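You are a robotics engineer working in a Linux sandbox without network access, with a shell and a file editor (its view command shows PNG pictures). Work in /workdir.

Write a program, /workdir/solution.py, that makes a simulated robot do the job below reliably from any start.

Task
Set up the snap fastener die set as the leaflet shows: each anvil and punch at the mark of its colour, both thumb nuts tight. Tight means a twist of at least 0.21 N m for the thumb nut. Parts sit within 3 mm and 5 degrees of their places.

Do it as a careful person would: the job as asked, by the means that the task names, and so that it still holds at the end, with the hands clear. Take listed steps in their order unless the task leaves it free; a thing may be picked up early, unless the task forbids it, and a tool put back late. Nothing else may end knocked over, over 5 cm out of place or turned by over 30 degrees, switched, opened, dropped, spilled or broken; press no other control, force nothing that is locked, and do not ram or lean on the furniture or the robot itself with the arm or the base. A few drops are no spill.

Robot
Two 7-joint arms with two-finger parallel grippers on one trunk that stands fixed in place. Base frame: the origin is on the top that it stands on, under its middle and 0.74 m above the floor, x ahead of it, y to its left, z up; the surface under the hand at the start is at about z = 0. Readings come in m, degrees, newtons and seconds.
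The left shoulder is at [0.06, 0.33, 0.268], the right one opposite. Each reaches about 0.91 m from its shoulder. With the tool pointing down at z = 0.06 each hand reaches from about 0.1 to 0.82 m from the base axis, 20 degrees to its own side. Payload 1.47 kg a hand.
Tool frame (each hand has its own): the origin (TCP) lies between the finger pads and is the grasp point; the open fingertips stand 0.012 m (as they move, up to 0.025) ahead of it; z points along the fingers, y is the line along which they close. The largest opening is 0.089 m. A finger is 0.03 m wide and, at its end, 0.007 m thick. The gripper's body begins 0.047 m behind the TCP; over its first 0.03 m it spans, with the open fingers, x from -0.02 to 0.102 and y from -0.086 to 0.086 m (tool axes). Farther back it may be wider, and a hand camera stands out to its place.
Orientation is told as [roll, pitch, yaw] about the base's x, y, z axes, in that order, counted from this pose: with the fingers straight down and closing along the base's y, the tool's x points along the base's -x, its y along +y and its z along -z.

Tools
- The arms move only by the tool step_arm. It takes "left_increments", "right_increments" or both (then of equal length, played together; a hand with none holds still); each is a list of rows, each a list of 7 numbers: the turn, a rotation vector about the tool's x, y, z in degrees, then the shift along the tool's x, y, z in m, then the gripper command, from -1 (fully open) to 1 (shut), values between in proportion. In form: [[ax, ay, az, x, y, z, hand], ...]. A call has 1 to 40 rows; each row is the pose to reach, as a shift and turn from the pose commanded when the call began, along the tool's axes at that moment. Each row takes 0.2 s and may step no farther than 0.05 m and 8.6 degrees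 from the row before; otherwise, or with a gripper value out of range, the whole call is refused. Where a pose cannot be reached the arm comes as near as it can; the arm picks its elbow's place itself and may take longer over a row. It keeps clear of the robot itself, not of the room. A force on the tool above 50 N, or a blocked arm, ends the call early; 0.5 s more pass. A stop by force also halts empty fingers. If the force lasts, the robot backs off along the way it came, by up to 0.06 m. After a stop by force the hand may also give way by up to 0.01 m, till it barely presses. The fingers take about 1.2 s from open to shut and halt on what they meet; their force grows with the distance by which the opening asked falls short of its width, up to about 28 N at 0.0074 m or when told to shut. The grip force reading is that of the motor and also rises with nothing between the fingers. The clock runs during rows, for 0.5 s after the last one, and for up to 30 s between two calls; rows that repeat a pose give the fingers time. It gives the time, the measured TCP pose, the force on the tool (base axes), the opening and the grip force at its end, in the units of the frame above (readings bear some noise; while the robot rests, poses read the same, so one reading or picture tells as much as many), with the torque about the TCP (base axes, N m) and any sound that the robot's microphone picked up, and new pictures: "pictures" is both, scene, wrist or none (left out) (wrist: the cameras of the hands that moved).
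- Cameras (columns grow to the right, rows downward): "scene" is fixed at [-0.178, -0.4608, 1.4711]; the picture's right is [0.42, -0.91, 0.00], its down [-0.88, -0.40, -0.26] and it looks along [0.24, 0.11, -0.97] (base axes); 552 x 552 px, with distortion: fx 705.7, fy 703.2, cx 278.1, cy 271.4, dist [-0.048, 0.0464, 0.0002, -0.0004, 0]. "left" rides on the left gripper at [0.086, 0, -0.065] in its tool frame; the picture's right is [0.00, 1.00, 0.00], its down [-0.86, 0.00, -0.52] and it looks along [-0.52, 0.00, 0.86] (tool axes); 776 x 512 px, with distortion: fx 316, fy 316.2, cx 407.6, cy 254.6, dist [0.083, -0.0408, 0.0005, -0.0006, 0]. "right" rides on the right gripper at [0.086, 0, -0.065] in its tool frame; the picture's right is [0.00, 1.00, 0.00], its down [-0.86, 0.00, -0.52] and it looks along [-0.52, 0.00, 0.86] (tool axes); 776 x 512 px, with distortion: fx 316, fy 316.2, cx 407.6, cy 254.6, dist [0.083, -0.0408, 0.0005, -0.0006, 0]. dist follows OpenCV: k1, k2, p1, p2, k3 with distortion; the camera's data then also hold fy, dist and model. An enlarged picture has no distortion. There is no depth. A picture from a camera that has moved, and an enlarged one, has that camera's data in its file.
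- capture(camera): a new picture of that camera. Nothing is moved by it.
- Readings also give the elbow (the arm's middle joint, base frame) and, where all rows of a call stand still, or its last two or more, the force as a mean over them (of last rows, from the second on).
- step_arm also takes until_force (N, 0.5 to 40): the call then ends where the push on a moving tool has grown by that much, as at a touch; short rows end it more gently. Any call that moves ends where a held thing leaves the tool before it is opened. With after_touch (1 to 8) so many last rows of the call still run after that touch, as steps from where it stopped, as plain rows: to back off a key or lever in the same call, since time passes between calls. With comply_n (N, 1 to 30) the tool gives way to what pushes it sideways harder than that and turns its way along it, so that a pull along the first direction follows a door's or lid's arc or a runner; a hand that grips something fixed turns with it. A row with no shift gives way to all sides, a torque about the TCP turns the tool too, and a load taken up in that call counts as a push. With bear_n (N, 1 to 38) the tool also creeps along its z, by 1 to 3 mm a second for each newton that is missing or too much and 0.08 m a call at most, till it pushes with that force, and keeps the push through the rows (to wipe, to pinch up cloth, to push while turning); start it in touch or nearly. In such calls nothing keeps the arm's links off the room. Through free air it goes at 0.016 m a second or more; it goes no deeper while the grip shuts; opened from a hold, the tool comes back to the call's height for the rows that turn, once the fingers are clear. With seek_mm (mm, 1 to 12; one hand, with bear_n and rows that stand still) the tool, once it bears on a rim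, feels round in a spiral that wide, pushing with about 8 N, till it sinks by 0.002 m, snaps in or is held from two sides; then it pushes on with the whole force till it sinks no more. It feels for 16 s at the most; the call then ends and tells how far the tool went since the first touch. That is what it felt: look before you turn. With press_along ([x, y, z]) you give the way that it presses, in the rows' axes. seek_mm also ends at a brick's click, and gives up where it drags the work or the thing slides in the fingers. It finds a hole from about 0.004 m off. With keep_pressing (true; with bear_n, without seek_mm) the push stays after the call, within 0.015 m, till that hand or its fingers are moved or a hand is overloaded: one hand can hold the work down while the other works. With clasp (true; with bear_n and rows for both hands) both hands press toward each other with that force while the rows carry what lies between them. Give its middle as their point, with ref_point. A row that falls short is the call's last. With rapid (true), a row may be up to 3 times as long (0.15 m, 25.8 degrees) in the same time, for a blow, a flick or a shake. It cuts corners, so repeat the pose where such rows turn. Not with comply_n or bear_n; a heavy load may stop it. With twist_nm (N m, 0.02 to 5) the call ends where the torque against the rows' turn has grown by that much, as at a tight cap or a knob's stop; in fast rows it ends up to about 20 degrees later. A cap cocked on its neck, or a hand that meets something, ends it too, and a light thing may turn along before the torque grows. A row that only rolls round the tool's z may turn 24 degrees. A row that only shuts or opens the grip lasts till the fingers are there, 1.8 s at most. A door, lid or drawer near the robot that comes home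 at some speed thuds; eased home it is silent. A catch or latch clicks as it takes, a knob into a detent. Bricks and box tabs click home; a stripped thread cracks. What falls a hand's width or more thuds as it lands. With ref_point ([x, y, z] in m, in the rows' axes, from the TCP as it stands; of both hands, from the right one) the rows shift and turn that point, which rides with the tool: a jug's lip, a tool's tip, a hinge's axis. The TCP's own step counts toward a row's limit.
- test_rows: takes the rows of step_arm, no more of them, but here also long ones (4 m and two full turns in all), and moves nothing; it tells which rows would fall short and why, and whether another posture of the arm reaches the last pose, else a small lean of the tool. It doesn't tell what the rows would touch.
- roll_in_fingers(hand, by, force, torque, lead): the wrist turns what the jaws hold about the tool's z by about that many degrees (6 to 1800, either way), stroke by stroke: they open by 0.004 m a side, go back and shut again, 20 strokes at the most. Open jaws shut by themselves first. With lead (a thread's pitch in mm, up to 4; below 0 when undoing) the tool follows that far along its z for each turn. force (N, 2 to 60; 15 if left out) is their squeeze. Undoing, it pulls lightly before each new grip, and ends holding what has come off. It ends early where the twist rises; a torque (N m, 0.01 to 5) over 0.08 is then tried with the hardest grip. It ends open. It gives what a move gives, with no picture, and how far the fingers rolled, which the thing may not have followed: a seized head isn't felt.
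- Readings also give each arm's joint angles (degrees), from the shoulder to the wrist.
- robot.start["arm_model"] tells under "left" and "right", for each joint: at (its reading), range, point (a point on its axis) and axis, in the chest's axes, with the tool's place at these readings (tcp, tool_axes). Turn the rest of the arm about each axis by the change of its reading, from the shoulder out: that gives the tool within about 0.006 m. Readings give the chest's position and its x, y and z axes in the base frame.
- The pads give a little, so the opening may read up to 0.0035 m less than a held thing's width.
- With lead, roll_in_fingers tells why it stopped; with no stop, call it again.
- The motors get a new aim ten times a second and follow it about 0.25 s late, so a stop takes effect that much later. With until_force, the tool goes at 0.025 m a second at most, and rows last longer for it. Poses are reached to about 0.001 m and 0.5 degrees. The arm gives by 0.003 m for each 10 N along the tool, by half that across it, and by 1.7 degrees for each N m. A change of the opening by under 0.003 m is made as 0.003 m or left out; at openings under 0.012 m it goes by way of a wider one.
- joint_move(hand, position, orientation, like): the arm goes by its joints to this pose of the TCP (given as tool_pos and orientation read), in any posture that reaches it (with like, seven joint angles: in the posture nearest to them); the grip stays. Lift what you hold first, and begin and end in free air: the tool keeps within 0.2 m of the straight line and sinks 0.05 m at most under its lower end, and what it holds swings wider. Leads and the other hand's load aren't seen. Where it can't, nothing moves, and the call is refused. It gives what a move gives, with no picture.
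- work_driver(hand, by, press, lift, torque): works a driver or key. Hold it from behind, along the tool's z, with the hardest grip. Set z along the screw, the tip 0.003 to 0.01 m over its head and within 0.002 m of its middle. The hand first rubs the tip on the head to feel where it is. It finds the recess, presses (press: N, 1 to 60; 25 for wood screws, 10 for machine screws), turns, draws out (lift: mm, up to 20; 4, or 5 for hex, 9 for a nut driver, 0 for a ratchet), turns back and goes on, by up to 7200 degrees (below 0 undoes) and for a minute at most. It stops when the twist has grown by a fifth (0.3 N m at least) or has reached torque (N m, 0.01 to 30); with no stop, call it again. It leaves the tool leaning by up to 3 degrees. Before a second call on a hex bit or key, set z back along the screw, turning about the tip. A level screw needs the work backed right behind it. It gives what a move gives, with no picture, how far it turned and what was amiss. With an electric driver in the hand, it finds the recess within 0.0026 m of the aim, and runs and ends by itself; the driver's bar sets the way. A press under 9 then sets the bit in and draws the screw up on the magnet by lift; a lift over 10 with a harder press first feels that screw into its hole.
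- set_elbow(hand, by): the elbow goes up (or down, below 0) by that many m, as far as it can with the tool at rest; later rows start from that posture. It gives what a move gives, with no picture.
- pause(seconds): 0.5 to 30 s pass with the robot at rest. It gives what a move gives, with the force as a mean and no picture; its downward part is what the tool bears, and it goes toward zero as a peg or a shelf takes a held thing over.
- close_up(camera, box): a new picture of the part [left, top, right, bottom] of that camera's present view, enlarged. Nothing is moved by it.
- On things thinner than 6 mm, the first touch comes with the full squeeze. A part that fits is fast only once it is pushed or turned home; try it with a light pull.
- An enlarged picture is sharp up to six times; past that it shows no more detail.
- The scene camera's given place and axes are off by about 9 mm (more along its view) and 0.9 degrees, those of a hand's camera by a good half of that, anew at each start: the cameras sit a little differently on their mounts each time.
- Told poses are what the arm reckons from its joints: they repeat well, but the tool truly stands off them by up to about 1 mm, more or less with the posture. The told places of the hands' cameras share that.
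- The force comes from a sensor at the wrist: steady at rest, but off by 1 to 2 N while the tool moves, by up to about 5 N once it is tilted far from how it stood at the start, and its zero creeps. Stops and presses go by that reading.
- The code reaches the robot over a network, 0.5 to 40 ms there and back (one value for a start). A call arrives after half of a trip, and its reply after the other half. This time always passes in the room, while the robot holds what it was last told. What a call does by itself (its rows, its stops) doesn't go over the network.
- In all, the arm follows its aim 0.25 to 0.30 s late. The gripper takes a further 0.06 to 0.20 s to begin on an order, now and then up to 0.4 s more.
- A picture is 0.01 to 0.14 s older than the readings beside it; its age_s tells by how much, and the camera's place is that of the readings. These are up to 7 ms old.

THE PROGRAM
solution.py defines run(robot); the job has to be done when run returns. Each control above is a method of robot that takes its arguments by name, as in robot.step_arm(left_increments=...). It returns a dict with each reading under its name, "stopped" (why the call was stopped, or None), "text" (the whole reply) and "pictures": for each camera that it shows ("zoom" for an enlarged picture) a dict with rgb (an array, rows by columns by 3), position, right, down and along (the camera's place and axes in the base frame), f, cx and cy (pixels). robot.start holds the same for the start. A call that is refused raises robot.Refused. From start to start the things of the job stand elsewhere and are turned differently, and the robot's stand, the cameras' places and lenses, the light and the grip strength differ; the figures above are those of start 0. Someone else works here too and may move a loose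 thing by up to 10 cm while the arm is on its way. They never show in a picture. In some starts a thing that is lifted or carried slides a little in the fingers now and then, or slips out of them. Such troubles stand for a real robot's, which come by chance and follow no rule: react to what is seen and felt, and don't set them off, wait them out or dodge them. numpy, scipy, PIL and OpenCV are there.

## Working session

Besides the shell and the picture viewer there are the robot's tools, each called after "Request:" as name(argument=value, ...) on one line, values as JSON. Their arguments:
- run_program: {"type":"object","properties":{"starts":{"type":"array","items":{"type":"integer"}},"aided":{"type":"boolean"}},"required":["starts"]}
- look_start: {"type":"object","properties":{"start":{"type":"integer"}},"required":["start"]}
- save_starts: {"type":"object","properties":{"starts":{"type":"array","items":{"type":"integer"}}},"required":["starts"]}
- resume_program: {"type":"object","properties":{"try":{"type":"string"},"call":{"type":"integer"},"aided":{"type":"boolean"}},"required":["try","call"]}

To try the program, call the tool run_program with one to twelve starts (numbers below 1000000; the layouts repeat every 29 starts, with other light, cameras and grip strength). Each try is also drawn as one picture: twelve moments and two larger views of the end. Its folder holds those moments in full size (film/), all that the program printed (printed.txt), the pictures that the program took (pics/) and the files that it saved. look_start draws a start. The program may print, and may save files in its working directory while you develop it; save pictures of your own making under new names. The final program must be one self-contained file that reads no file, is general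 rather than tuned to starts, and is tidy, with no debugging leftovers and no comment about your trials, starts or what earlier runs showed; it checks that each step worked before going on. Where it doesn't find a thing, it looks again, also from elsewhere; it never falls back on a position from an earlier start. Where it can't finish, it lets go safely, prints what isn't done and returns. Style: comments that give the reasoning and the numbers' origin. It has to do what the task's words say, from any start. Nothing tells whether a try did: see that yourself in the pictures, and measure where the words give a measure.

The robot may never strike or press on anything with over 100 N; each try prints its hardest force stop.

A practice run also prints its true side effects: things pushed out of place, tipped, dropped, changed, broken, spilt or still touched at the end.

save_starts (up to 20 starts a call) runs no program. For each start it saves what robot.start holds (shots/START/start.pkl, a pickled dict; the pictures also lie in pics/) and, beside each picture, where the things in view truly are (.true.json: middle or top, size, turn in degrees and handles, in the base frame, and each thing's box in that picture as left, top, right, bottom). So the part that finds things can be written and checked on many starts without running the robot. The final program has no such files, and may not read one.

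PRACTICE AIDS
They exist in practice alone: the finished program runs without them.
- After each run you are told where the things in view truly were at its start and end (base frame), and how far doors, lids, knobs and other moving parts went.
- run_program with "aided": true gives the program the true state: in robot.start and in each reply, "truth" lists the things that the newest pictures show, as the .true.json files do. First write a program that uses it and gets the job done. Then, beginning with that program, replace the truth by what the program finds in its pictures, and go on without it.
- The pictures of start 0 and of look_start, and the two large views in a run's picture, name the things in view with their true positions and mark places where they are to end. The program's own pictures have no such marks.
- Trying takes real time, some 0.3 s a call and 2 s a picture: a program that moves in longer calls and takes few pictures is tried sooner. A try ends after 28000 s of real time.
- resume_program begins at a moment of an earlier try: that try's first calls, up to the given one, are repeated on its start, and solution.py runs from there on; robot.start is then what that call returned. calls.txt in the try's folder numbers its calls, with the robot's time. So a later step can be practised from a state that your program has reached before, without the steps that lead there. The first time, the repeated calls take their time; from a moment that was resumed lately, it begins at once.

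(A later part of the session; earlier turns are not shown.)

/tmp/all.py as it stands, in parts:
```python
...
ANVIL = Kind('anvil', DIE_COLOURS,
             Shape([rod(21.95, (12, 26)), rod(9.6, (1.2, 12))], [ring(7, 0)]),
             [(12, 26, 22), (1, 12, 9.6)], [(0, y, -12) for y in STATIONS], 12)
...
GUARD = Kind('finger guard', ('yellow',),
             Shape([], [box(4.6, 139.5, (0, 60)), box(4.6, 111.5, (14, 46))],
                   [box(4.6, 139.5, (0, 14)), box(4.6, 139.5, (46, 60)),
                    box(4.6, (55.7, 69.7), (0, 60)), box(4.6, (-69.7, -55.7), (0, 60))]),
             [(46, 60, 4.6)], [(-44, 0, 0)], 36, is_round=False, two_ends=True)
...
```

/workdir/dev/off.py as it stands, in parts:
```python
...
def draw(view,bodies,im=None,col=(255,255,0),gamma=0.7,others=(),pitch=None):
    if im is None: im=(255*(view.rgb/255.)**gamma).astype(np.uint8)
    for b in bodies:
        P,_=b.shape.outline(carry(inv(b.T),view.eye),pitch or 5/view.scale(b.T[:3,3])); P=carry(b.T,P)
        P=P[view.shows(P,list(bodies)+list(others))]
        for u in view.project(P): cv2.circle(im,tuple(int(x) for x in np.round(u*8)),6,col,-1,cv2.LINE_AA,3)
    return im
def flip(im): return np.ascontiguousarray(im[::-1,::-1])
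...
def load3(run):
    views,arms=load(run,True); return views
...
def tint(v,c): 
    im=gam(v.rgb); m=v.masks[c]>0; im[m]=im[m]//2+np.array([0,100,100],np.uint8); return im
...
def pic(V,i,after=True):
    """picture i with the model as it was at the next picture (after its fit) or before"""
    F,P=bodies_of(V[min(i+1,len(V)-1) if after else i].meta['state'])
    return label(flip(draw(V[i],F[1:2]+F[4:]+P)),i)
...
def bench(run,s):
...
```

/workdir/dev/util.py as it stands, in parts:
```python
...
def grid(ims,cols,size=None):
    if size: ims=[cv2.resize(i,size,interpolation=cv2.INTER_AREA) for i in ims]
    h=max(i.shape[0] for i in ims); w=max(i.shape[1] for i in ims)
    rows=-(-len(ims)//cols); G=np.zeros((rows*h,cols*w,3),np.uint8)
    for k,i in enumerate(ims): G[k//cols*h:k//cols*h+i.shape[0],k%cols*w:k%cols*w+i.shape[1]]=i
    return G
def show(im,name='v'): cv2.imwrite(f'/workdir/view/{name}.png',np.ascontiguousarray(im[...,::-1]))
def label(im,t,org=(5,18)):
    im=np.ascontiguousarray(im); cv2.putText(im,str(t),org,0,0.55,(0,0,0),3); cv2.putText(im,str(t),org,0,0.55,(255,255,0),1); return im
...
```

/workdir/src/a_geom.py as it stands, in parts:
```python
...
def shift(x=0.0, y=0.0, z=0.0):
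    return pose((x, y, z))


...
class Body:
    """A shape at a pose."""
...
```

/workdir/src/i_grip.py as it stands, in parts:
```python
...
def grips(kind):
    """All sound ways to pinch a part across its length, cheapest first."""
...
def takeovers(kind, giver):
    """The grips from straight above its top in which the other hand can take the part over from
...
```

View /workdir/start0/pics/000_scene.png

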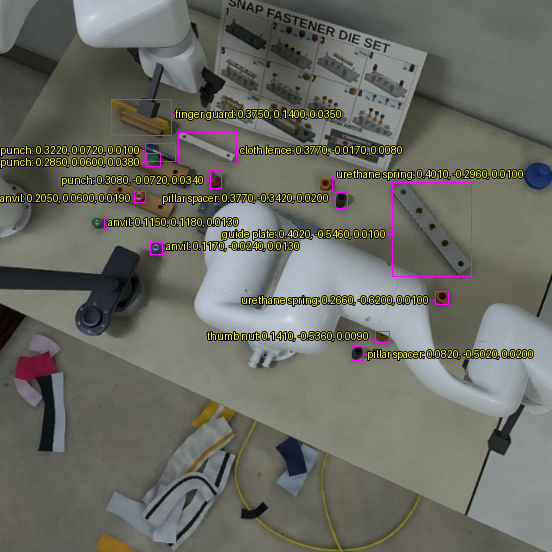

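```bash
cd /workdir/dev; cat > t30.py <<'E'
from off import *
b=bench('015_start9',183); F,P=b.fixtures,b.parts
p=[p for p in P if p.kind is ANVIL and p.seat is None][0]
G=grips(ANVIL)
print(collections.Counter((g.slant,round(g.width*1e3)) for g in G))
for g in G:
    if g.slant in(90,100,110) and g.width<0.012:
        t=takeovers(ANVIL,g); print(round(g.cost),g.slant,g.tool[:3,3]*1e3,len(t),t and round(t[0].cost))
print([(round(g.cost),g.tool[:3,3]*1e3) for g in G if g.slant==0 and g.width>0.02][:20])
E
python3 t30.py | cut -c1-1500 | head -60; grep -n "def takeovers" -A22 src_v1/i_grip.py; grep -n "def grips" -A40 src_v1/i_grip.py
```

```text
Counter({(10, 22): 232, (170, 22): 232, (150, 22): 230, (30, 22): 230, (20, 22): 230, (160, 22): 230, (110, 22): 218, (70, 22): 218, (60, 22): 218, (120, 22): 218, (40, 22): 218, (140, 22): 218, (50, 22): 216, (130, 22): 216, (90, 22): 210, (100, 22): 208, (80, 22): 208, (180, 22): 119, (0, 22): 119, (180, 10): 14, (170, 10): 14, (160, 10): 6, (150, 10): 4, (140, 10): 2})
[(14, array([ 0.  ,  0.  , 36.46])), (15, array([ 0.  ,  0.  , 34.96])), (16, array([ 0.  ,  0.  , 33.46])), (18, array([ 0.  ,  0.  , 31.96])), (20, array([ 0.  ,  0.  , 30.46])), (22, array([ 0.  ,  0.  , 28.96])), (25, array([ 0.  ,  0.  , 27.46])), (26, array([ 0.  ,  0.  , 37.96])), (27, array([ 0.  ,  0.  , 25.96])), (29, array([ 0.  ,  0.  , 24.46])), (30, array([ 0.  , -4.  , 36.46])), (30, array([ 0.  ,  4.  , 36.46])), (31, array([ 0.  , -4.  , 34.96])), (31, array([ 0.  ,  4.  , 34.96])), (32, array([ 0.  ,  0.  , 22.96])), (32, array([ 0.  , -4.  , 33.46])), (32, array([ 0.  ,  4.  , 33.46])), (34, array([ 0.  ,  0.  , 21.46])), (34, array([ 0.  , -4.  , 31.96])), (34, array([ 0.  ,  4.  , 31.96]))]
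94:def takeovers(kind, giver):
95-    """The grips from straight above its top in which the other hand can take the part over from
96-    this grip. They are tried from the deepest on, till one leaves plenty of room."""
97-    high = shift(z=1)                                   # away from the table
98-    holder = [Body(hand_shape(round((giver.width + 2 * gap) / MM)), high @ giver.tool) for gap in (0, GAPS[1])]
99-    twins, found = kind.twins[::2 if kind.is_round else 1], []
100-    for grip in grips(kind):
101-        if grip.slant == 0 and grip.width == kind.zones[0, 2] and (not kind.is_round or abs(grip.tool[1, 3]) < MM):
102-            tools = twins @ grip.tool
103-            extras = crowding(hand_gap(high @ tools, grip.width + 2 * GAPS[0], holder) - 0.5 * MM)
104-            found += [grip._replace(cost=grip.cost + extra, tool=tool)
105-                      for extra, tool in zip(extras, tools) if extra < np.inf]
106-            if extras.min() < 10:
107-                break
108-    return sorted(found, key=lambda taker: taker.cost)
109-
110-
111-def end_grips(part):
112-    """Upright grips on the two ends of a round part that lies close along a wall. They may be
113-    up to 18 degrees askew, which is well within the pads' friction."""
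114-    ends = carry(part.T, [0 * UP, part.shape.high[2] * UP])
115-    width = norm(ends[1] - ends[0])
116-    if part.kind.is_round and abs(part.T[2, 2]) < 0.3:
26:def grips(kind):
27-    """All sound ways to pinch a part across its x, cheapest first."""
28-    found = []
29-    for low, high, width in kind.zones:
30-        # Where the pads can touch: along a line on a round part, all over the side of a bar.
31-        ys = [0] if kind.is_round else np.arange(-0.06, 0.061, 0.004)
32-        patch = np.array([(0, y, z) for y in ys for z in np.arange(low, high + 1e-6, 0.5 * MM)])
33-        face = pose((low + high) / 2 * UP, [[0, 1, 0], [1, 0, 0], [0, 0, -1]])
34-        tip, hand = fingertip(width), hand_shape(round(width / MM))
35-        wider = kind.shape.skin[np.abs(kind.shape.skin[:, 0]) > width / 2 + MM]
36-        asides = np.arange(-28, 29, 4) if kind.is_round else np.arange(-40, 41, 10)
37-        offsets = np.array([shift(aside * MM, 0, depth * MM - tip)
38-                            for aside in asides for depth in np.arange(-6, 25, 1.5)])
39-        for slant in range(-170, 181, 10) if kind.is_round else range(-30, 31, 10):
40-            for tool in face @ turn('y', slant) @ offsets:
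41-                # A pad is 30 mm wide; what lies within 2.5 mm of its edges does not count.
42-                touch = carry(inv(tool), patch)
43-                on = (np.abs(touch[:, 0]) < 0.0125) & (touch[:, 2] < tip - 2.5 * MM) & (touch[:, 2] > -0.01)
44-                length = np.ptp(patch[on, 2]) if on.any() else 0
45-                if length < min(4 * MM, (high - low) / 2):
46-                    continue
47-                # The hand has to pass the part's wider portions, with the pads half open.
48-                if len(wider) and hand.distance(carry(inv([tool, back(tool, 0.012), back(tool, 0.03)]), wider)).min() < 1.5 * MM:
49-                    continue
50-                middle = touch[on].mean(0)
51-                cost = (12 * max(min(high - low - 3 * MM, 0.012) - length, 0) + 4 * abs(middle[0])
52-                        + 8 * max(middle[2] + 6 * MM - tip, 0) + 1.5 * (tip - middle[2])
53-                        + norm(patch[on].mean(0) - kind.middle) * (1 if kind.is_round else 2)) / MM
54-                # Held by its shank, a part should have its head on the camera's side.
55-                cost += 50 * (width < kind.zones[0, 2] and carry(inv(tool), kind.middle)[0] < 0)
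56-                found.append(Grip(cost, tool, width, abs(slant)))
57-    return sorted(found, key=lambda grip: grip.cost)
58-
59-
60-def hand_gap(tools, opening, bodies):
61-    """For each tool pose, how far the hand stays from the bodies and the table. A few of the
62-    hand's points are tried first, since they rule out most of what does not fit."""
63-    skin = hand_shape(round(opening / MM)).skin
64-    gaps = np.ones(len(tools))
65-    for points in (skin[::37], skin[::7], skin):
66-        left = gaps > 0
```

```bash
cd /workdir; sed -n 140,156p runs/015_start0/replies.txt | cut -c1-420; grep -v identify runs/015_start0/log.txt | grep -v examine | cut -c1-200 | head -60
```

```text
140 right joint_move  [[0.1608, -0.6199, 0.3306], [-0.2, 0.2, 0.1], [-0.03, -0.04, -0.01], 0.0888] None []
141 left step_arm {'left_increments': (2, [-0.0, 0.0, -0.0, -0.0, 0.0, 0.0, 0.1892])} [[0.1598, 0.6201, 0.3298], [-0.2, 0.1, 0.3], [-0.02, -0.03, -0.01], 0.036] None []
142 left joint_move  [[0.2368, 0.5015, 0.2312], [-0.3, -0.1, 0.1], [0.01, -0.05, 0.01], 0.036] None []
143 left joint_move  [[0.2322, 0.3904, 0.1502], [-0.6, -0.4, 0.0], [0.09, -0.05, -0.04], 0.036] None []
144 left joint_move  [[0.235, 0.2369, 0.1151], [-0.1, -0.2, 0.2], [0.05, -0.01, -0.01], 0.036] None []
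145 left joint_move  [[0.1149, 0.1181, 0.0985], [-0.3, -0.1, 0.1], [0.0, -0.05, -0.01], 0.036] None []
146 left step_arm {'left_increments': (2, [0.0, 0.0, -0.0, 0.0, 0.0, 0.0, 0.1892])} [[0.1157, 0.1183, 0.0983], [-0.3, -0.2, 0.1], [0.02, -0.04, 0.0], 0.036] None []
147 left close_up  [None, None, None, None] None []
148 left step_arm {'left_increments': (1, [0.0, 0.0, -0.0, 0.0001, -0.0001, 0.0151, 0.1892])} [[0.1157, 0.1182, 0.083], [-0.4, 0.0, -0.1], [0.01, -0.05, 0.0], 0.036] None []
149 left step_arm {'left_increments': (2, [0.0, 0.0, -0.0, 0.0, 0.0, 0.045, 0.1892]), 'until_force': 6} [[0.1156, 0.118, 0.0378], [-0.7, -0.1, 0.2], [0.0, -0.1, 0.0], 0.036] None []
150 left step_arm {'left_increments': (2, [0.0, 0.0, -0.0, 0.0, 0.0, 0.0, 1.0])} [[0.1156, 0.118, 0.0378], [-0.8, 0.2, -0.2], [-0.03, -0.11, 0.0], 0.0] None []
151 left step_arm {'left_increments': (2, [0.0, 0.0, -0.0, 0.0, 0.0, 0.0, 0.3468])} [[0.1156, 0.118, 0.0378], [-0.6, -0.1, -0.2], [0.0, -0.08, 0.0], 0.0288] None []
152 left step_arm {'left_increments': (1, [0.0, 0.0, -0.0, 0.0, 0.0, -0.03, 0.3468]), 'until_force': 20} [[0.1155, 0.1183, 0.0686], [-0.3, -0.4, 0.1], [0.05, -0.04, 0.0], 0.0288] None []
153 left step_arm {'left_increments': (1, [0.0, 0.0, -0.0, 0.0, 0.0, -0.03, 0.3468]), 'until_force': 20} [[0.1152, 0.1185, 0.0984], [-0.1, -0.3, 0.0], [0.04, 0.0, 0.0], 0.0288] None []
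154 left joint_move  [[0.2291, 0.2031, 0.1462], [-0.4, -0.1, 0.0], [0.02, -0.02, -0.02], 0.0288] None []
155 left joint_move  [[0.2713, 0.3207, 0.2288], [-0.5, -0.5, -0.4], [0.13, 0.0, -0.04], 0.0288] None []
156 left joint_move  [[0.1908, 0.0907, 0.1733], [-0.4, -0.4, -0.1], [0.07, -0.05, -0.02], 0.0288] None []
[  14s c14 #5] left shoe [ 0.25 -0.21  0.02] misfit 0.0006660904697916442 ['green', 'blue', 'red']
[  44s c39 #13] right shoe [ 0.25 -0.21  0.02] misfit 0.0004980938593250675 ['green', 'blue', 'red']
[  59s c48 #17]    best fit wood 0.9 21 [  -0.      0.   -179.96  285.32   59.26    0.17]
[  60s c48 #17]    best fit wood 0.83 13 [  -0.      0.   -179.96  204.96   60.35   -0.09]
[  62s c48 #17]    best fit yellow 0.88 3 [  0.     0.     0.18 374.9  141.89   4.83]
[  74s c54 #19]    best fit yellow 0.57 1 [ -0.     0.     0.01 374.89 139.16   4.21]
[  78s c54 #19]    best fit white 0.82 22 [  -0.     -0.    -31.14  401.43 -546.68   -0.41]
[  88s c60 #21]    best fit white 0.83 1 [  -0.     -0.    -31.1   401.94 -545.8     0.18]
[  91s c60 #21]    best fit white 0.91 16 [  0.    -0.    -0.94 377.2  -17.8   -0.31]
[  94s c62 #21]    posture off right [ 26.6   3.  -18.8 118.4  -5.6  90.2   9.7] [ 36.7    3.27 -29.32 118.29  -4.84  90.15   8.99]
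[  99s c67 #23]    best fit white 0.95 1 [ -0.    -0.    -1.21 377.22 -17.53  -0.44]
[ 207s c139 #51] == checkpoint 139 anvil 0
[ 231s c145 #51] pick green anvil left direct cost 60 slant 0 width 22 gap 0.007 lean 0
[ 232s c147 #52]   hover green anvil score 0.9 moved [-0.09 -0.1  -0.08] turned [0.07 0.07 0.  ]
[ 235s c150 #52] TROUBLE green anvil the fingers missed it ~~~~~~~~~~^^^^^^^^^^^^^^^^^^^^^^
[ 235s c150 #52] == checkpoint 150 trouble
[ 268s c175 #56]   gone yellow thumb nut 0.3959595989097248
[ 281s c175 #56]    best fit yellow 0.83 355 [  -4.78    0.81 -179.49  376.75  142.43    3.04]
[ 293s c179 #58]    best fit yellow 0.5 1 [  -6.28   -4.01 -179.18  373.74  138.96    3.21]
[ 379s c217 #71]    best fit yellow 0.67 625 [ -1.32   2.3   -0.34 375.46 141.61   2.02]
[ 400s c222 #73]    best fit yellow 0.47 1 [ -4.34   8.32   1.29 366.88 144.86   6.8 ]
[ 401s c222 #73] == checkpoint 222 anvil 1
[ 410s c228 #73] pick blue anvil left direct cost 65 slant 0 width 22 gap 0.007 lean 0
[ 411s c230 #74]   hover blue anvil score 0.71 moved [-0.39 -0.04  0.14] turned [-0.13  0.12  0.  ]
[ 419s c238 #74] insert blue anvil left cost 0 drop 0.0 lean 0
[ 421s c239 #75]   far 0.81 [-0.08 -3.68 -0.01  5.42 -0.15 -5.67]
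[ 421s c239 #75]   held blue anvil score 0.59 0.81 change [-0.08 -3.68 -0.01  5.42 -0.15 -5.67]
[ 424s c240 #75] insert blue anvil left cost 101 drop 5.4 lean 4
[ 425s c241 #76]   held blue anvil score 0.73 0.73 change [-0.21  1.23 -0.   -0.44  0.18  0.69]
[ 427s c244 #77]   held blue anvil score 0.89 0.89 change [-0.15  0.1  -0.02 -0.13 -0.24  0.27]
[ 427s c244 #77]   shoe 0.91 [-0.    0.   -0.01 -0.15  0.87  0.21]
[ 429s c246 #77]   down: height 16.5 drop 5.4 off [-0.12 -0.35] force [-0.7  0.3 -0.3] [-0.06 -0.1   0.01]
[ 438s c247 #77]   seek: height 3.5 off [ 0.48 -3.65] force [-0.2  0.3  0.9] [ 0.02 -0.06  0.  ]
[ 440s c251 #78]   seated blue anvil 0.97 [ 0.15  0.18  0.    0.14 -0.23 -0.48] True
[ 440s c251 #78] == checkpoint 251 anvil 2
[ 446s c256 #78] pick red anvil left direct cost 80 slant 0 width 22 gap 0.007 lean 0
[ 447s c258 #79]   hover red anvil score 0.79 moved [-0.23  0.43 -0.09] turned [-0.03  0.13  0.  ]
[ 458s c266 #79] insert red anvil left cost 0 drop 0.0 lean 0
[ 459s c267 #80]   held red anvil score 0.89 0.89 change [ 0.03 -0.38  0.    0.31 -0.18  0.52]
[ 461s c270 #81]   held red anvil score 0.82 0.82 change [ 0.03  0.01 -0.   -0.35 -0.05 -0.24]
[ 461s c270 #81]   shoe 0.95 [ 0.    0.   -0.02  0.77  0.58  0.19]
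[ 464s c272 #81]   down: height -0.1 drop 0.0 off [0.28 0.29] force [-0.6 -0.1  1.1] [ 0.   -0.03  0.  ]
[ 466s c276 #82]   seated red anvil 1.0 [ 0.03 -0.05  0.    0.08  0.24 -0.1 ] True
[ 466s c276 #82] == checkpoint 276 anvil 0
[ 476s c279 #82] pick green anvil left aside cost 580 slant 70 width 22 gap 0.007 lean 20
[ 477s c281 #83]   hover green anvil score 0.87 moved [ 0.49  0.47 -0.48] turned [-0.16  0.05  0.  ]
[ 548s c299 #86]    best fit yellow 0.81 754 [   6.97   -0.09 -179.04  377.36  139.26    1.24]
[ 567s c303 #88]    best fit yellow 0.66 1 [   8.96   -0.36 -179.08  375.05  139.39    4.66]
[ 570s c306 #89]    posture off left [ 66.4   1.1 -24.9 126.1 -19.1  65.5 -48.7] [ 83.53   1.4  -42.2  126.23 -18.69  65.17 -49.  ]
[ 572s c307 #90] == checkpoint 307 anvil 0
[ 577s c309 #90]    posture off left [ 55.4  -2.4 -34.7 144.8  -1.9  37.3 -98.1] [ 66.15  -2.9  -45.48 144.83  -3.25  37.27 -97.  ]
[ 577s c309 #90] pick green anvil left aside cost 547 slant 90 width 22 gap 0.007 lean 0
[ 579s c311 #91]   hover green anvil score 0.8 moved [ 0.54  0.35 -0.05] turned [ 0.16 -0.05 -0.  ]
[ 597s c325 #93] == checkpoint 325 anvil 0
[ 604s c327 #93] pick green anvil left aside cost 549 slant 100 width 22 gap 0.007 lean 10
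[ 605s c329 #94]   hover green anvil score 0.87 moved [ 0.27  0.55 -1.06] turned [ 0.06  0.04 -0.  ]
[ 621s c343 #96] == checkpoint 343 anvil 0
[ 626s c345 #96] pick green anvil left aside cost 549 slant 100 width 22 gap 0.007 lean 10
[ 627s c347 #97]   hover green anvil score 0.91 moved [-0.41  0.42 -0.03] turned [0.22 0.08 0.  ]
[ 643s c361 #99] == checkpoint 361 anvil 0
```

```bash
cd /workdir/dev; cat > t31.py <<'E'
from off import *
V=load3('015_start0')
print(len(V),[ (i,v.meta['tag']) for i,v in enumerate(V)][50:58])
show(grid([pic(V,i,False) for i in (51,52,53,54)],2))
E
python3 t31.py; cat util.py | head -50; cat ../runs/015_start0/printed.txt | head; sed -n 143,152p ../runs/015_start0/calls.txt | cut -c1-200
```

```text
111 [(50, 'zoom'), (51, 'zoom'), (52, 'zoom'), (53, 'zoom'), (54, 'whole'), (55, 'whole'), (56, 'zoom'), (57, 'zoom')]
import json,glob,pickle,os
import numpy as np, cv2
def loadpic(path):
    path=path[:-4] if path.endswith('.png') else path
    d=json.load(open(path+'.json'))
    p={k:(np.array(v,float) if isinstance(v,list) else v) for k,v in d.items()}
    p['rgb']=cv2.imread(path+'.png')[...,::-1].copy()
    p['name']=os.path.basename(path)
    return p
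def proj(p,X):
    X=np.asarray(X,float); d=X-p['position']
    x=d@p['right']; y=d@p['down']; z=d@p['along']
    z=np.where(z<1e-3,np.nan,z)
    x=x/z;y=y/z
    if p.get('dist') is not None:
        k1,k2,p1,p2,k3=p['dist']; r2=x*x+y*y; g=1+k1*r2+k2*r2*r2
        g=np.where(r2>2.6,np.nan,g)
        x,y=x*g+2*p1*x*y+p2*(r2+2*x*x), y*g+p1*(r2+2*y*y)+2*p2*x*y
    return np.stack([p['f']*x+p['cx'],p.get('fy',p['f'])*y+p['cy']],-1)
def ortho(p,x0,x1,y0,y1,z,res):
    xs=np.arange(x1,x0,-res); ys=np.arange(y1,y0,-res)
    X=np.stack(np.broadcast_arrays(xs[:,None],ys[None,:],z),-1)
    uv=np.nan_to_num(proj(p,X),nan=-100).astype(np.float32)
    return cv2.remap(p['rgb'],uv[...,0],uv[...,1],cv2.INTER_LINEAR)
def grid(ims,cols,size=None):
    if size: ims=[cv2.resize(i,size,interpolation=cv2.INTER_AREA) for i in ims]
    h=max(i.shape[0] for i in ims); w=max(i.shape[1] for i in ims)
    rows=-(-len(ims)//cols); G=np.zeros((rows*h,cols*w,3),np.uint8)
    for k,i in enumerate(ims): G[k//cols*h:k//cols*h+i.shape[0],k%cols*w:k%cols*w+i.shape[1]]=i
    return G
def show(im,name='v'): cv2.imwrite(f'/workdir/view/{name}.png',np.ascontiguousarray(im[...,::-1]))
def label(im,t,org=(5,18)):
    im=np.ascontiguousarray(im); cv2.putText(im,str(t),org,0,0.55,(0,0,0),3); cv2.putText(im,str(t),org,0,0.55,(255,255,0),1); return im
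def plane(p,O,U,V,ur,vr,res=0.00025,step=10):
    """rectify on plane O+u*U+v*V; u to the right, v upward; ranges in mm"""
    us=np.arange(ur[0]/1e3,ur[1]/1e3,res); vs=np.arange(vr[1]/1e3,vr[0]/1e3,-res)
    X=np.array(O)+us[None,:,None]*np.array(U)+vs[:,None,None]*np.array(V)
    uv=np.nan_to_num(proj(p,X),nan=-100).astype(np.float32)
    im=cv2.remap(p['rgb'],uv[...,0],uv[...,1],cv2.INTER_LINEAR)
    im=(255*(im/255.)**0.6).astype(np.uint8); ov=im.copy()
    for u in range(-(-ur[0]//step)*step,ur[1],step):
        x=int(round((u-ur[0])/1e3/res)); cv2.line(ov,(x,0),(x,im.shape[0]),(255,0,0) if u==0 else (0,255,255),1)
    for v in range(-(-vr[0]//step)*step,vr[1],step):
        y=int(round((vr[1]-v)/1e3/res)); cv2.line(ov,(0,y),(im.shape[1],y),(255,0,0) if v==0 else (0,255,255),1)
    im=cv2.addWeighted(im,0.65,ov,0.35,0)
    for u in range(-(-ur[0]//step)*step,ur[1],step):
        if u%(2*step)==0: cv2.putText(im,str(u),(int((u-ur[0])/1e3/res)-8,12),0,0.4,(255,0,0),1)
    for v in range(-(-vr[0]//step)*step,vr[1],step):
        cv2.putText(im,str(v),(0,int((vr[1]-v)/1e3/res)+4),0,0.4,(255,0,0),1)
    return im
The green anvil: the fingers missed it.
The green anvil: it has slipped out.
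143 236.3 s joint_move
144 237.7 s joint_move
145 239.1 s joint_move
146 240.1 s step_arm
147 240.1 s close_up
148 241.0 s step_arm
149 243.3 s step_arm
150 244.9 s step_arm
151 246.5 s step_arm
152 248.3 s step_arm
```

View /workdir/view/v.png

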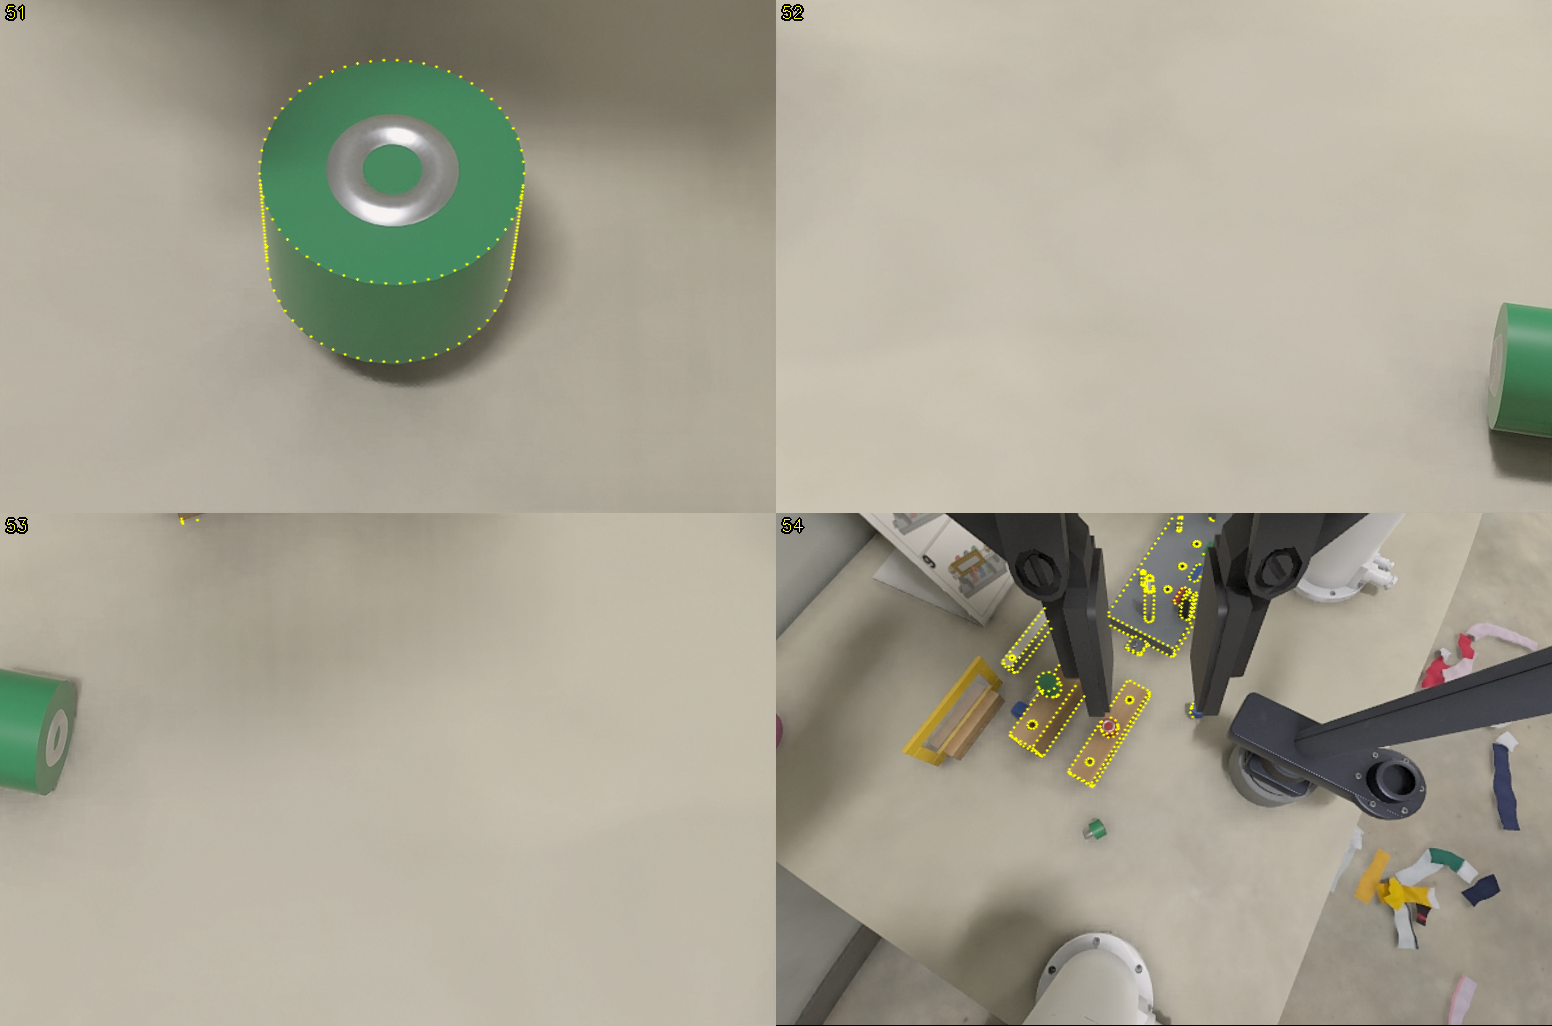

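```bash
cd /workdir/dev; grep -E "identify|examine" ../runs/015_start0/log.txt | cut -c1-170 | head -44; cat > t31.py <<'E'
from off import *
V=load3('015_start0')
T=shift(0.3749,0.1400,0.005)
ims=[]
for i in (17,18):
    ims.append(label(flip(draw(V[i],[Body(GUARD.shape,T)])),i))
    ims.append(label(flip(tint(V[i],'yellow')),i))
show(grid(ims,2))
E
python3 t31.py
```

```text
[ 110s c73 #25]    identify orange [('urethane spring', 0.73, 1), ('urethane spring', 0.72, 0), ('urethane spring', 0.72, 0), ('urethane spring', 0.7, 1), ('urethane spri
[ 110s c73 #25] examine orange [ 0.26 -0.62  0.01] [array([ 0.27, -0.62,  0.01])] orange urethane spring
[ 115s c77 #27]    identify yellow [('thumb nut', 0.76, 2), ('thumb nut', 0.75, 2), ('thumb nut', 0.75, 2), ('thumb nut', 0.75, 2), ('thumb nut', 0.75, 2), ('thumb nut', 
[ 115s c77 #27] examine yellow [ 0.14 -0.53  0.01] [array([ 0.14, -0.54,  0.01])] yellow thumb nut
[ 121s c81 #29]    identify yellow [('thumb nut', 0.79, 2), ('thumb nut', 0.79, 2), ('thumb nut', 0.79, 2), ('thumb nut', 0.79, 2), ('thumb nut', 0.78, 2), ('thumb nut', 
[ 121s c81 #29] examine yellow [ 0.26 -0.48  0.01] [array([ 0.26, -0.48,  0.01])] yellow thumb nut
[ 126s c85 #31]    identify orange [('urethane spring', 0.73, 0), ('urethane spring', 0.72, 0), ('urethane spring', 0.72, 0), ('urethane spring', 0.71, 0), ('urethane spr
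[ 126s c85 #31] examine orange [ 0.26 -0.42  0.01] [array([ 0.26, -0.42,  0.01])] orange urethane spring
[ 132s c89 #33]    identify black [('pillar spacer', 0.7, 0), ('pillar spacer', 0.69, 1), ('pillar spacer', 0.56, 1), ('pillar spacer', 0.43, 8), ('pillar spacer', 0.39, 
[ 132s c89 #33] examine black [ 0.38 -0.34  0.02] [array([ 0.38, -0.34,  0.02])] black pillar spacer
[ 137s c93 #35]    identify orange [('urethane spring', 0.73, 1), ('urethane spring', 0.72, 1), ('urethane spring', 0.7, 1), ('urethane spring', 0.69, 1), ('urethane spri
[ 137s c93 #35] examine orange [ 0.4  -0.3   0.01] [array([ 0.4 , -0.3 ,  0.01])] orange urethane spring
[ 143s c97 #37]    identify red [('punch', 0.88, 180), ('punch', 0.85, 180), ('anvil', 0.36, 175), ('punch', 0.35, 104), ('anvil', 0.18, 6), ('anvil', 0.18, 47)]
[ 143s c97 #37] examine red [ 0.31 -0.07  0.01] [array([ 0.31, -0.07,  0.01])] red punch
[ 150s c101 #39]    identify blue [('anvil', 0.71, 1), ('anvil', 0.7, 0), ('anvil', 0.7, 1), ('anvil', 0.69, 0), ('anvil', 0.68, 0), ('anvil', 0.67, 0)]
[ 150s c101 #39] examine blue [ 0.12 -0.02  0.02] [array([ 0.12, -0.02,  0.02])] blue anvil
[ 158s c105 #41]    identify red [('anvil', 0.64, 2), ('anvil', 0.61, 2), ('anvil', 0.59, 2), ('anvil', 0.58, 1), ('anvil', 0.5, 18), ('anvil', 0.49, 18)]
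[ 158s c105 #41] examine red [0.21 0.06 0.02] [array([0.2 , 0.06, 0.03])] red anvil
[ 166s c109 #43]    identify green [('punch', 0.95, 1), ('punch', 0.95, 1), ('punch', 0.95, 1), ('punch', 0.94, 1), ('punch', 0.89, 3), ('anvil', 0.54, 11)]
[ 166s c109 #43] examine green [0.29 0.06 0.06] [array([0.29, 0.06, 0.06])] green punch
[ 172s c113 #45]    identify black [('pillar spacer', 0.26, 92), ('pillar spacer', 0.08, 70), ('pillar spacer', 0.02, 71), ('pillar spacer', 0.01, 52), ('pillar spacer', 
[ 172s c113 #45] examine black [0.31 0.06 0.01] [] None
[ 184s c122 #47]    identify blue [('punch', 0.44, 93), ('punch', 0.35, 79), ('punch', 0.35, 99), ('punch', 0.34, 131), ('punch', 0.33, 110), ('punch', 0.33, 92)]
[ 184s c122 #47] examine blue [0.32 0.09 0.02] [array([0.32, 0.1 , 0.02])] None
[ 194s c128 #49]    identify green [('anvil', 0.69, 2), ('anvil', 0.65, 2), ('anvil', 0.63, 2), ('anvil', 0.63, 2), ('anvil', 0.56, 2), ('anvil', 0.55, 2)]
[ 194s c128 #49] examine green [0.12 0.12 0.02] [array([0.12, 0.12, 0.02])] green anvil
[ 207s c139 #51]    identify black [('pillar spacer', 0.65, 1), ('pillar spacer', 0.63, 1), ('pillar spacer', 0.62, 1), ('pillar spacer', 0.62, 1), ('pillar spacer', 0.61
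[ 207s c139 #51] examine black [ 0.08 -0.5   0.02] [array([ 0.08, -0.5 ,  0.02])] black pillar spacer
[ 254s c161 #54]    identify green [('anvil', 0.0, 0), ('anvil', 0.0, 18), ('anvil', 0.0, 18), ('anvil', 0.0, 18), ('anvil', 0.0, 18), ('anvil', 0.0, 18)]
[ 254s c161 #54] examine green [0.12 0.12 0.02] [] None
[ 300s c185 #60]    identify green [('anvil', 0.7, 90), ('anvil', 0.69, 90), ('anvil', 0.68, 90), ('anvil', 0.66, 90), ('anvil', 0.45, 90), ('anvil', 0.45, 90)]
[ 300s c185 #60] examine green [0.15 0.18 0.01] [array([0.15, 0.17, 0.01])] green anvil
[ 305s c189 #62]    identify blue [('punch', 0.89, 80), ('punch', 0.89, 80), ('punch', 0.55, 95), ('punch', 0.42, 100), ('punch', 0.42, 104), ('punch', 0.41, 92)]
[ 305s c189 #62] examine blue [0.32 0.1  0.02] [array([0.32, 0.1 , 0.02])] blue punch
[ 315s c197 #64]    identify yellow [('thumb nut', 0.79, 2), ('thumb nut', 0.79, 2), ('thumb nut', 0.79, 2), ('thumb nut', 0.79, 2), ('thumb nut', 0.79, 2), ('thumb nut',
[ 315s c197 #64] examine yellow [ 0.26 -0.47  0.01] [array([ 0.26, -0.48,  0.01])] yellow thumb nut
[ 572s c307 #90]    identify green [('anvil', 0.67, 90), ('anvil', 0.65, 90), ('anvil', 0.64, 90), ('anvil', 0.46, 90), ('anvil', 0.44, 90), ('anvil', 0.42, 90)]
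[ 572s c307 #90] examine green [0.42 0.19 0.01] [array([0.42, 0.19, 0.01])] green anvil
[ 597s c325 #93]    identify green [('anvil', 0.69, 90), ('anvil', 0.67, 90), ('anvil', 0.65, 90), ('anvil', 0.45, 64), ('anvil', 0.44, 90), ('anvil', 0.42, 90)]
[ 597s c325 #93] examine green [0.42 0.31 0.01] [array([0.42, 0.31, 0.01])] green anvil
[ 621s c343 #96]    identify green [('anvil', 0.73, 90), ('anvil', 0.71, 90), ('anvil', 0.71, 90), ('anvil', 0.7, 90), ('anvil', 0.57, 91), ('anvil', 0.56, 91)]
[ 621s c343 #96] examine green [0.42 0.31 0.01] [array([0.42, 0.31, 0.01])] green anvil
[ 643s c361 #99]    identify green [('anvil', 0.74, 90), ('anvil', 0.74, 90), ('anvil', 0.73, 90), ('anvil', 0.72, 90), ('anvil', 0.59, 90), ('anvil', 0.57, 90)]
[ 643s c361 #99] examine green [0.42 0.31 0.01] [array([0.42, 0.31, 0.01])] green anvil
```

View /workdir/view/v.png

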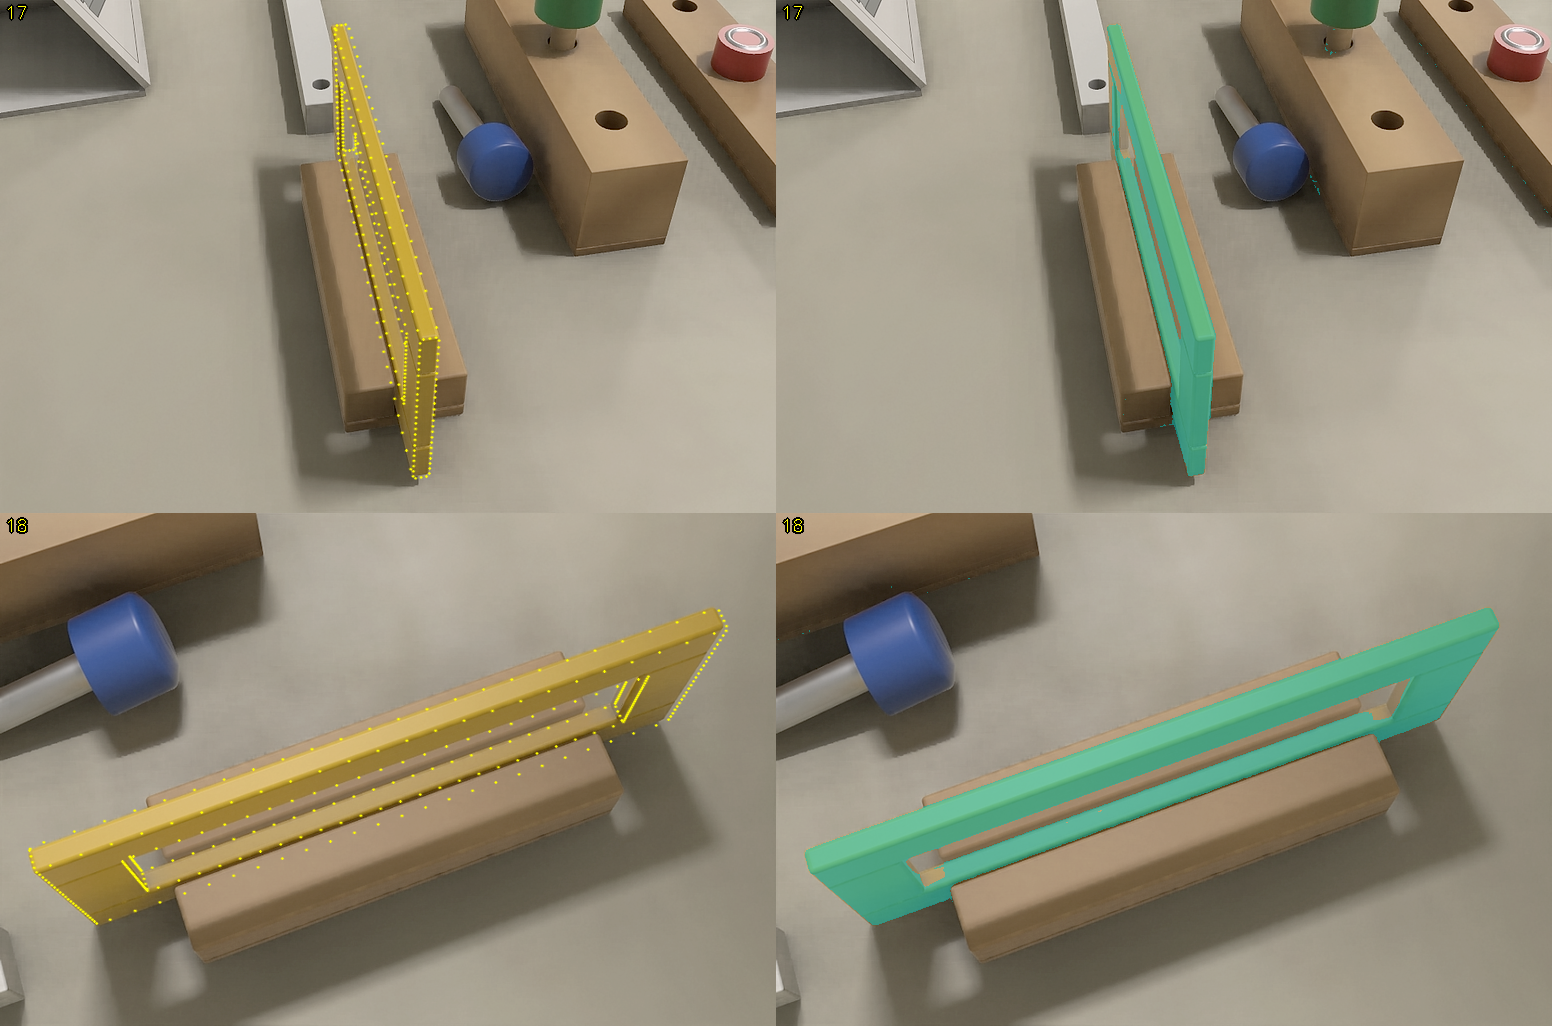

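```bash
cd /workdir/dev; cat > t31.py <<'E'
from off import *
V=load3('015_start0')
show(grid([pic(V,74,False),pic(V,74),pic(V,76),pic(V,79)],2))
E
python3 t31.py; sed -n 231,247p ../runs/015_start0/replies.txt | cut -c1-330
```

```text
231 left step_arm {'left_increments': (1, [0.0, 0.0, 0.0, -0.0003, 0.0002, 0.0149, 0.1892])} [[0.1168, -0.0238, 0.0867], [-0.6, -0.2, 0.3], [0.0, -0.09, 0.01], 0.036] None []
232 left step_arm {'left_increments': (2, [0.0, 0.0, 0.0, 0.0, 0.0, 0.045, 0.1892]), 'until_force': 6} [[0.1163, -0.0232, 0.0414], [-0.6, 0.0, 0.0], [-0.03, -0.09, 0.01], 0.036] None []
233 left step_arm {'left_increments': (2, [0.0, 0.0, 0.0, 0.0, 0.0, 0.0, 1.0])} [[0.1163, -0.0231, 0.0414], [-0.2, 0.2, 0.2], [-0.02, -0.03, 0.01], 0.0219] None []
234 left step_arm {'left_increments': (5, [0.0, 0.0, 0.0, 0.0, 0.0, -0.07, 1.0])} [[0.116, -0.0233, 0.1124], [-0.4, 0.0, -0.6], [-0.03, -0.05, 0.0], 0.0219] None []
235 left joint_move  [[0.1168, -0.0229, 0.1633], [-1.0, 0.1, -0.6], [-0.04, -0.14, 0.0], 0.0219] None []
236 left joint_move  [[0.165, -0.121, 0.1459], [-0.7, -0.1, -0.6], [0.0, -0.1, 0.0], 0.0219] None []
237 left joint_move  [[0.2448, -0.2104, 0.1415], [-0.6, 0.2, -0.5], [-0.05, -0.07, 0.0], 0.0219] None []
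238 left joint_move  [[0.2448, -0.2097, 0.0905], [-0.5, 0.2, -0.3], [-0.05, -0.07, 0.01], 0.0219] None []
239 left close_up  [None, None, None, None] None []
240 left joint_move  [[0.2439, -0.2041, 0.0849], [-0.5, 0.0, -0.3], [-0.03, -0.05, 0.0], 0.0219] None []
241 left close_up  [None, None, None, None] None []
242 left step_arm {'left_increments': (1, [0.2086, -1.2264, 0.0029, 0.0001, -0.0001, 0.0093, 1.0])} [[0.2438, -0.2052, 0.076], [-0.5, -0.1, -0.5], [-0.03, -0.07, 0.0], 0.0219] None []
243 left step_arm {'left_increments': (1, [-0.0, -0.0, 0.0, -0.0006, 0.0001, 0.014, 1.0]), 'until_force': 6} [[0.2437, -0.205, 0.0622], [-0.5, 0.3, -0.4], [-0.06, -0.07, 0.01], 0.0219] None []
244 left close_up  [None, None, None, None] None []
245 left step_arm {'left_increments': (2, [0.1533, -0.0994, 0.0275, -0.0008, 0.0002, 0.0025, 1.0])} [[0.2436, -0.205, 0.0614], [-0.2, -0.3, 2.7], [-0.1, -0.09, 0.0], 0.0219] None []
246 left step_arm {'left_increments': (3, [0.0406, -0.3467, 0.1167, -0.001, 0.0003, 0.0118, 1.0]), 'until_force': 6} [[0.2432, -0.205, 0.0607], [-0.7, 0.3, -0.3], [-0.06, -0.1, 0.01], 0.0219] stopped in row 3 (left hand): the force on the tool changed by as much as was asked; the commanded pose now lies on the row's line, as far
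247 left step_arm {'left_increments': (3, [-0.0, 0.0, -0.0, 0.0, -0.0, 0.0, 1.0]), 'bear_n': 12, 'seek_mm': 3, 'press_along': [-0.04674221622673234, 0.007021768717740731, 0.9988823053725039]} [[0.2438, -0.2083, 0.0477], [-0.2, 0.3, 0.9], [0.02, -0.06, 0.0], 0.0216] stopped in row 3 (left hand): it sank and bears again, or is hel
```

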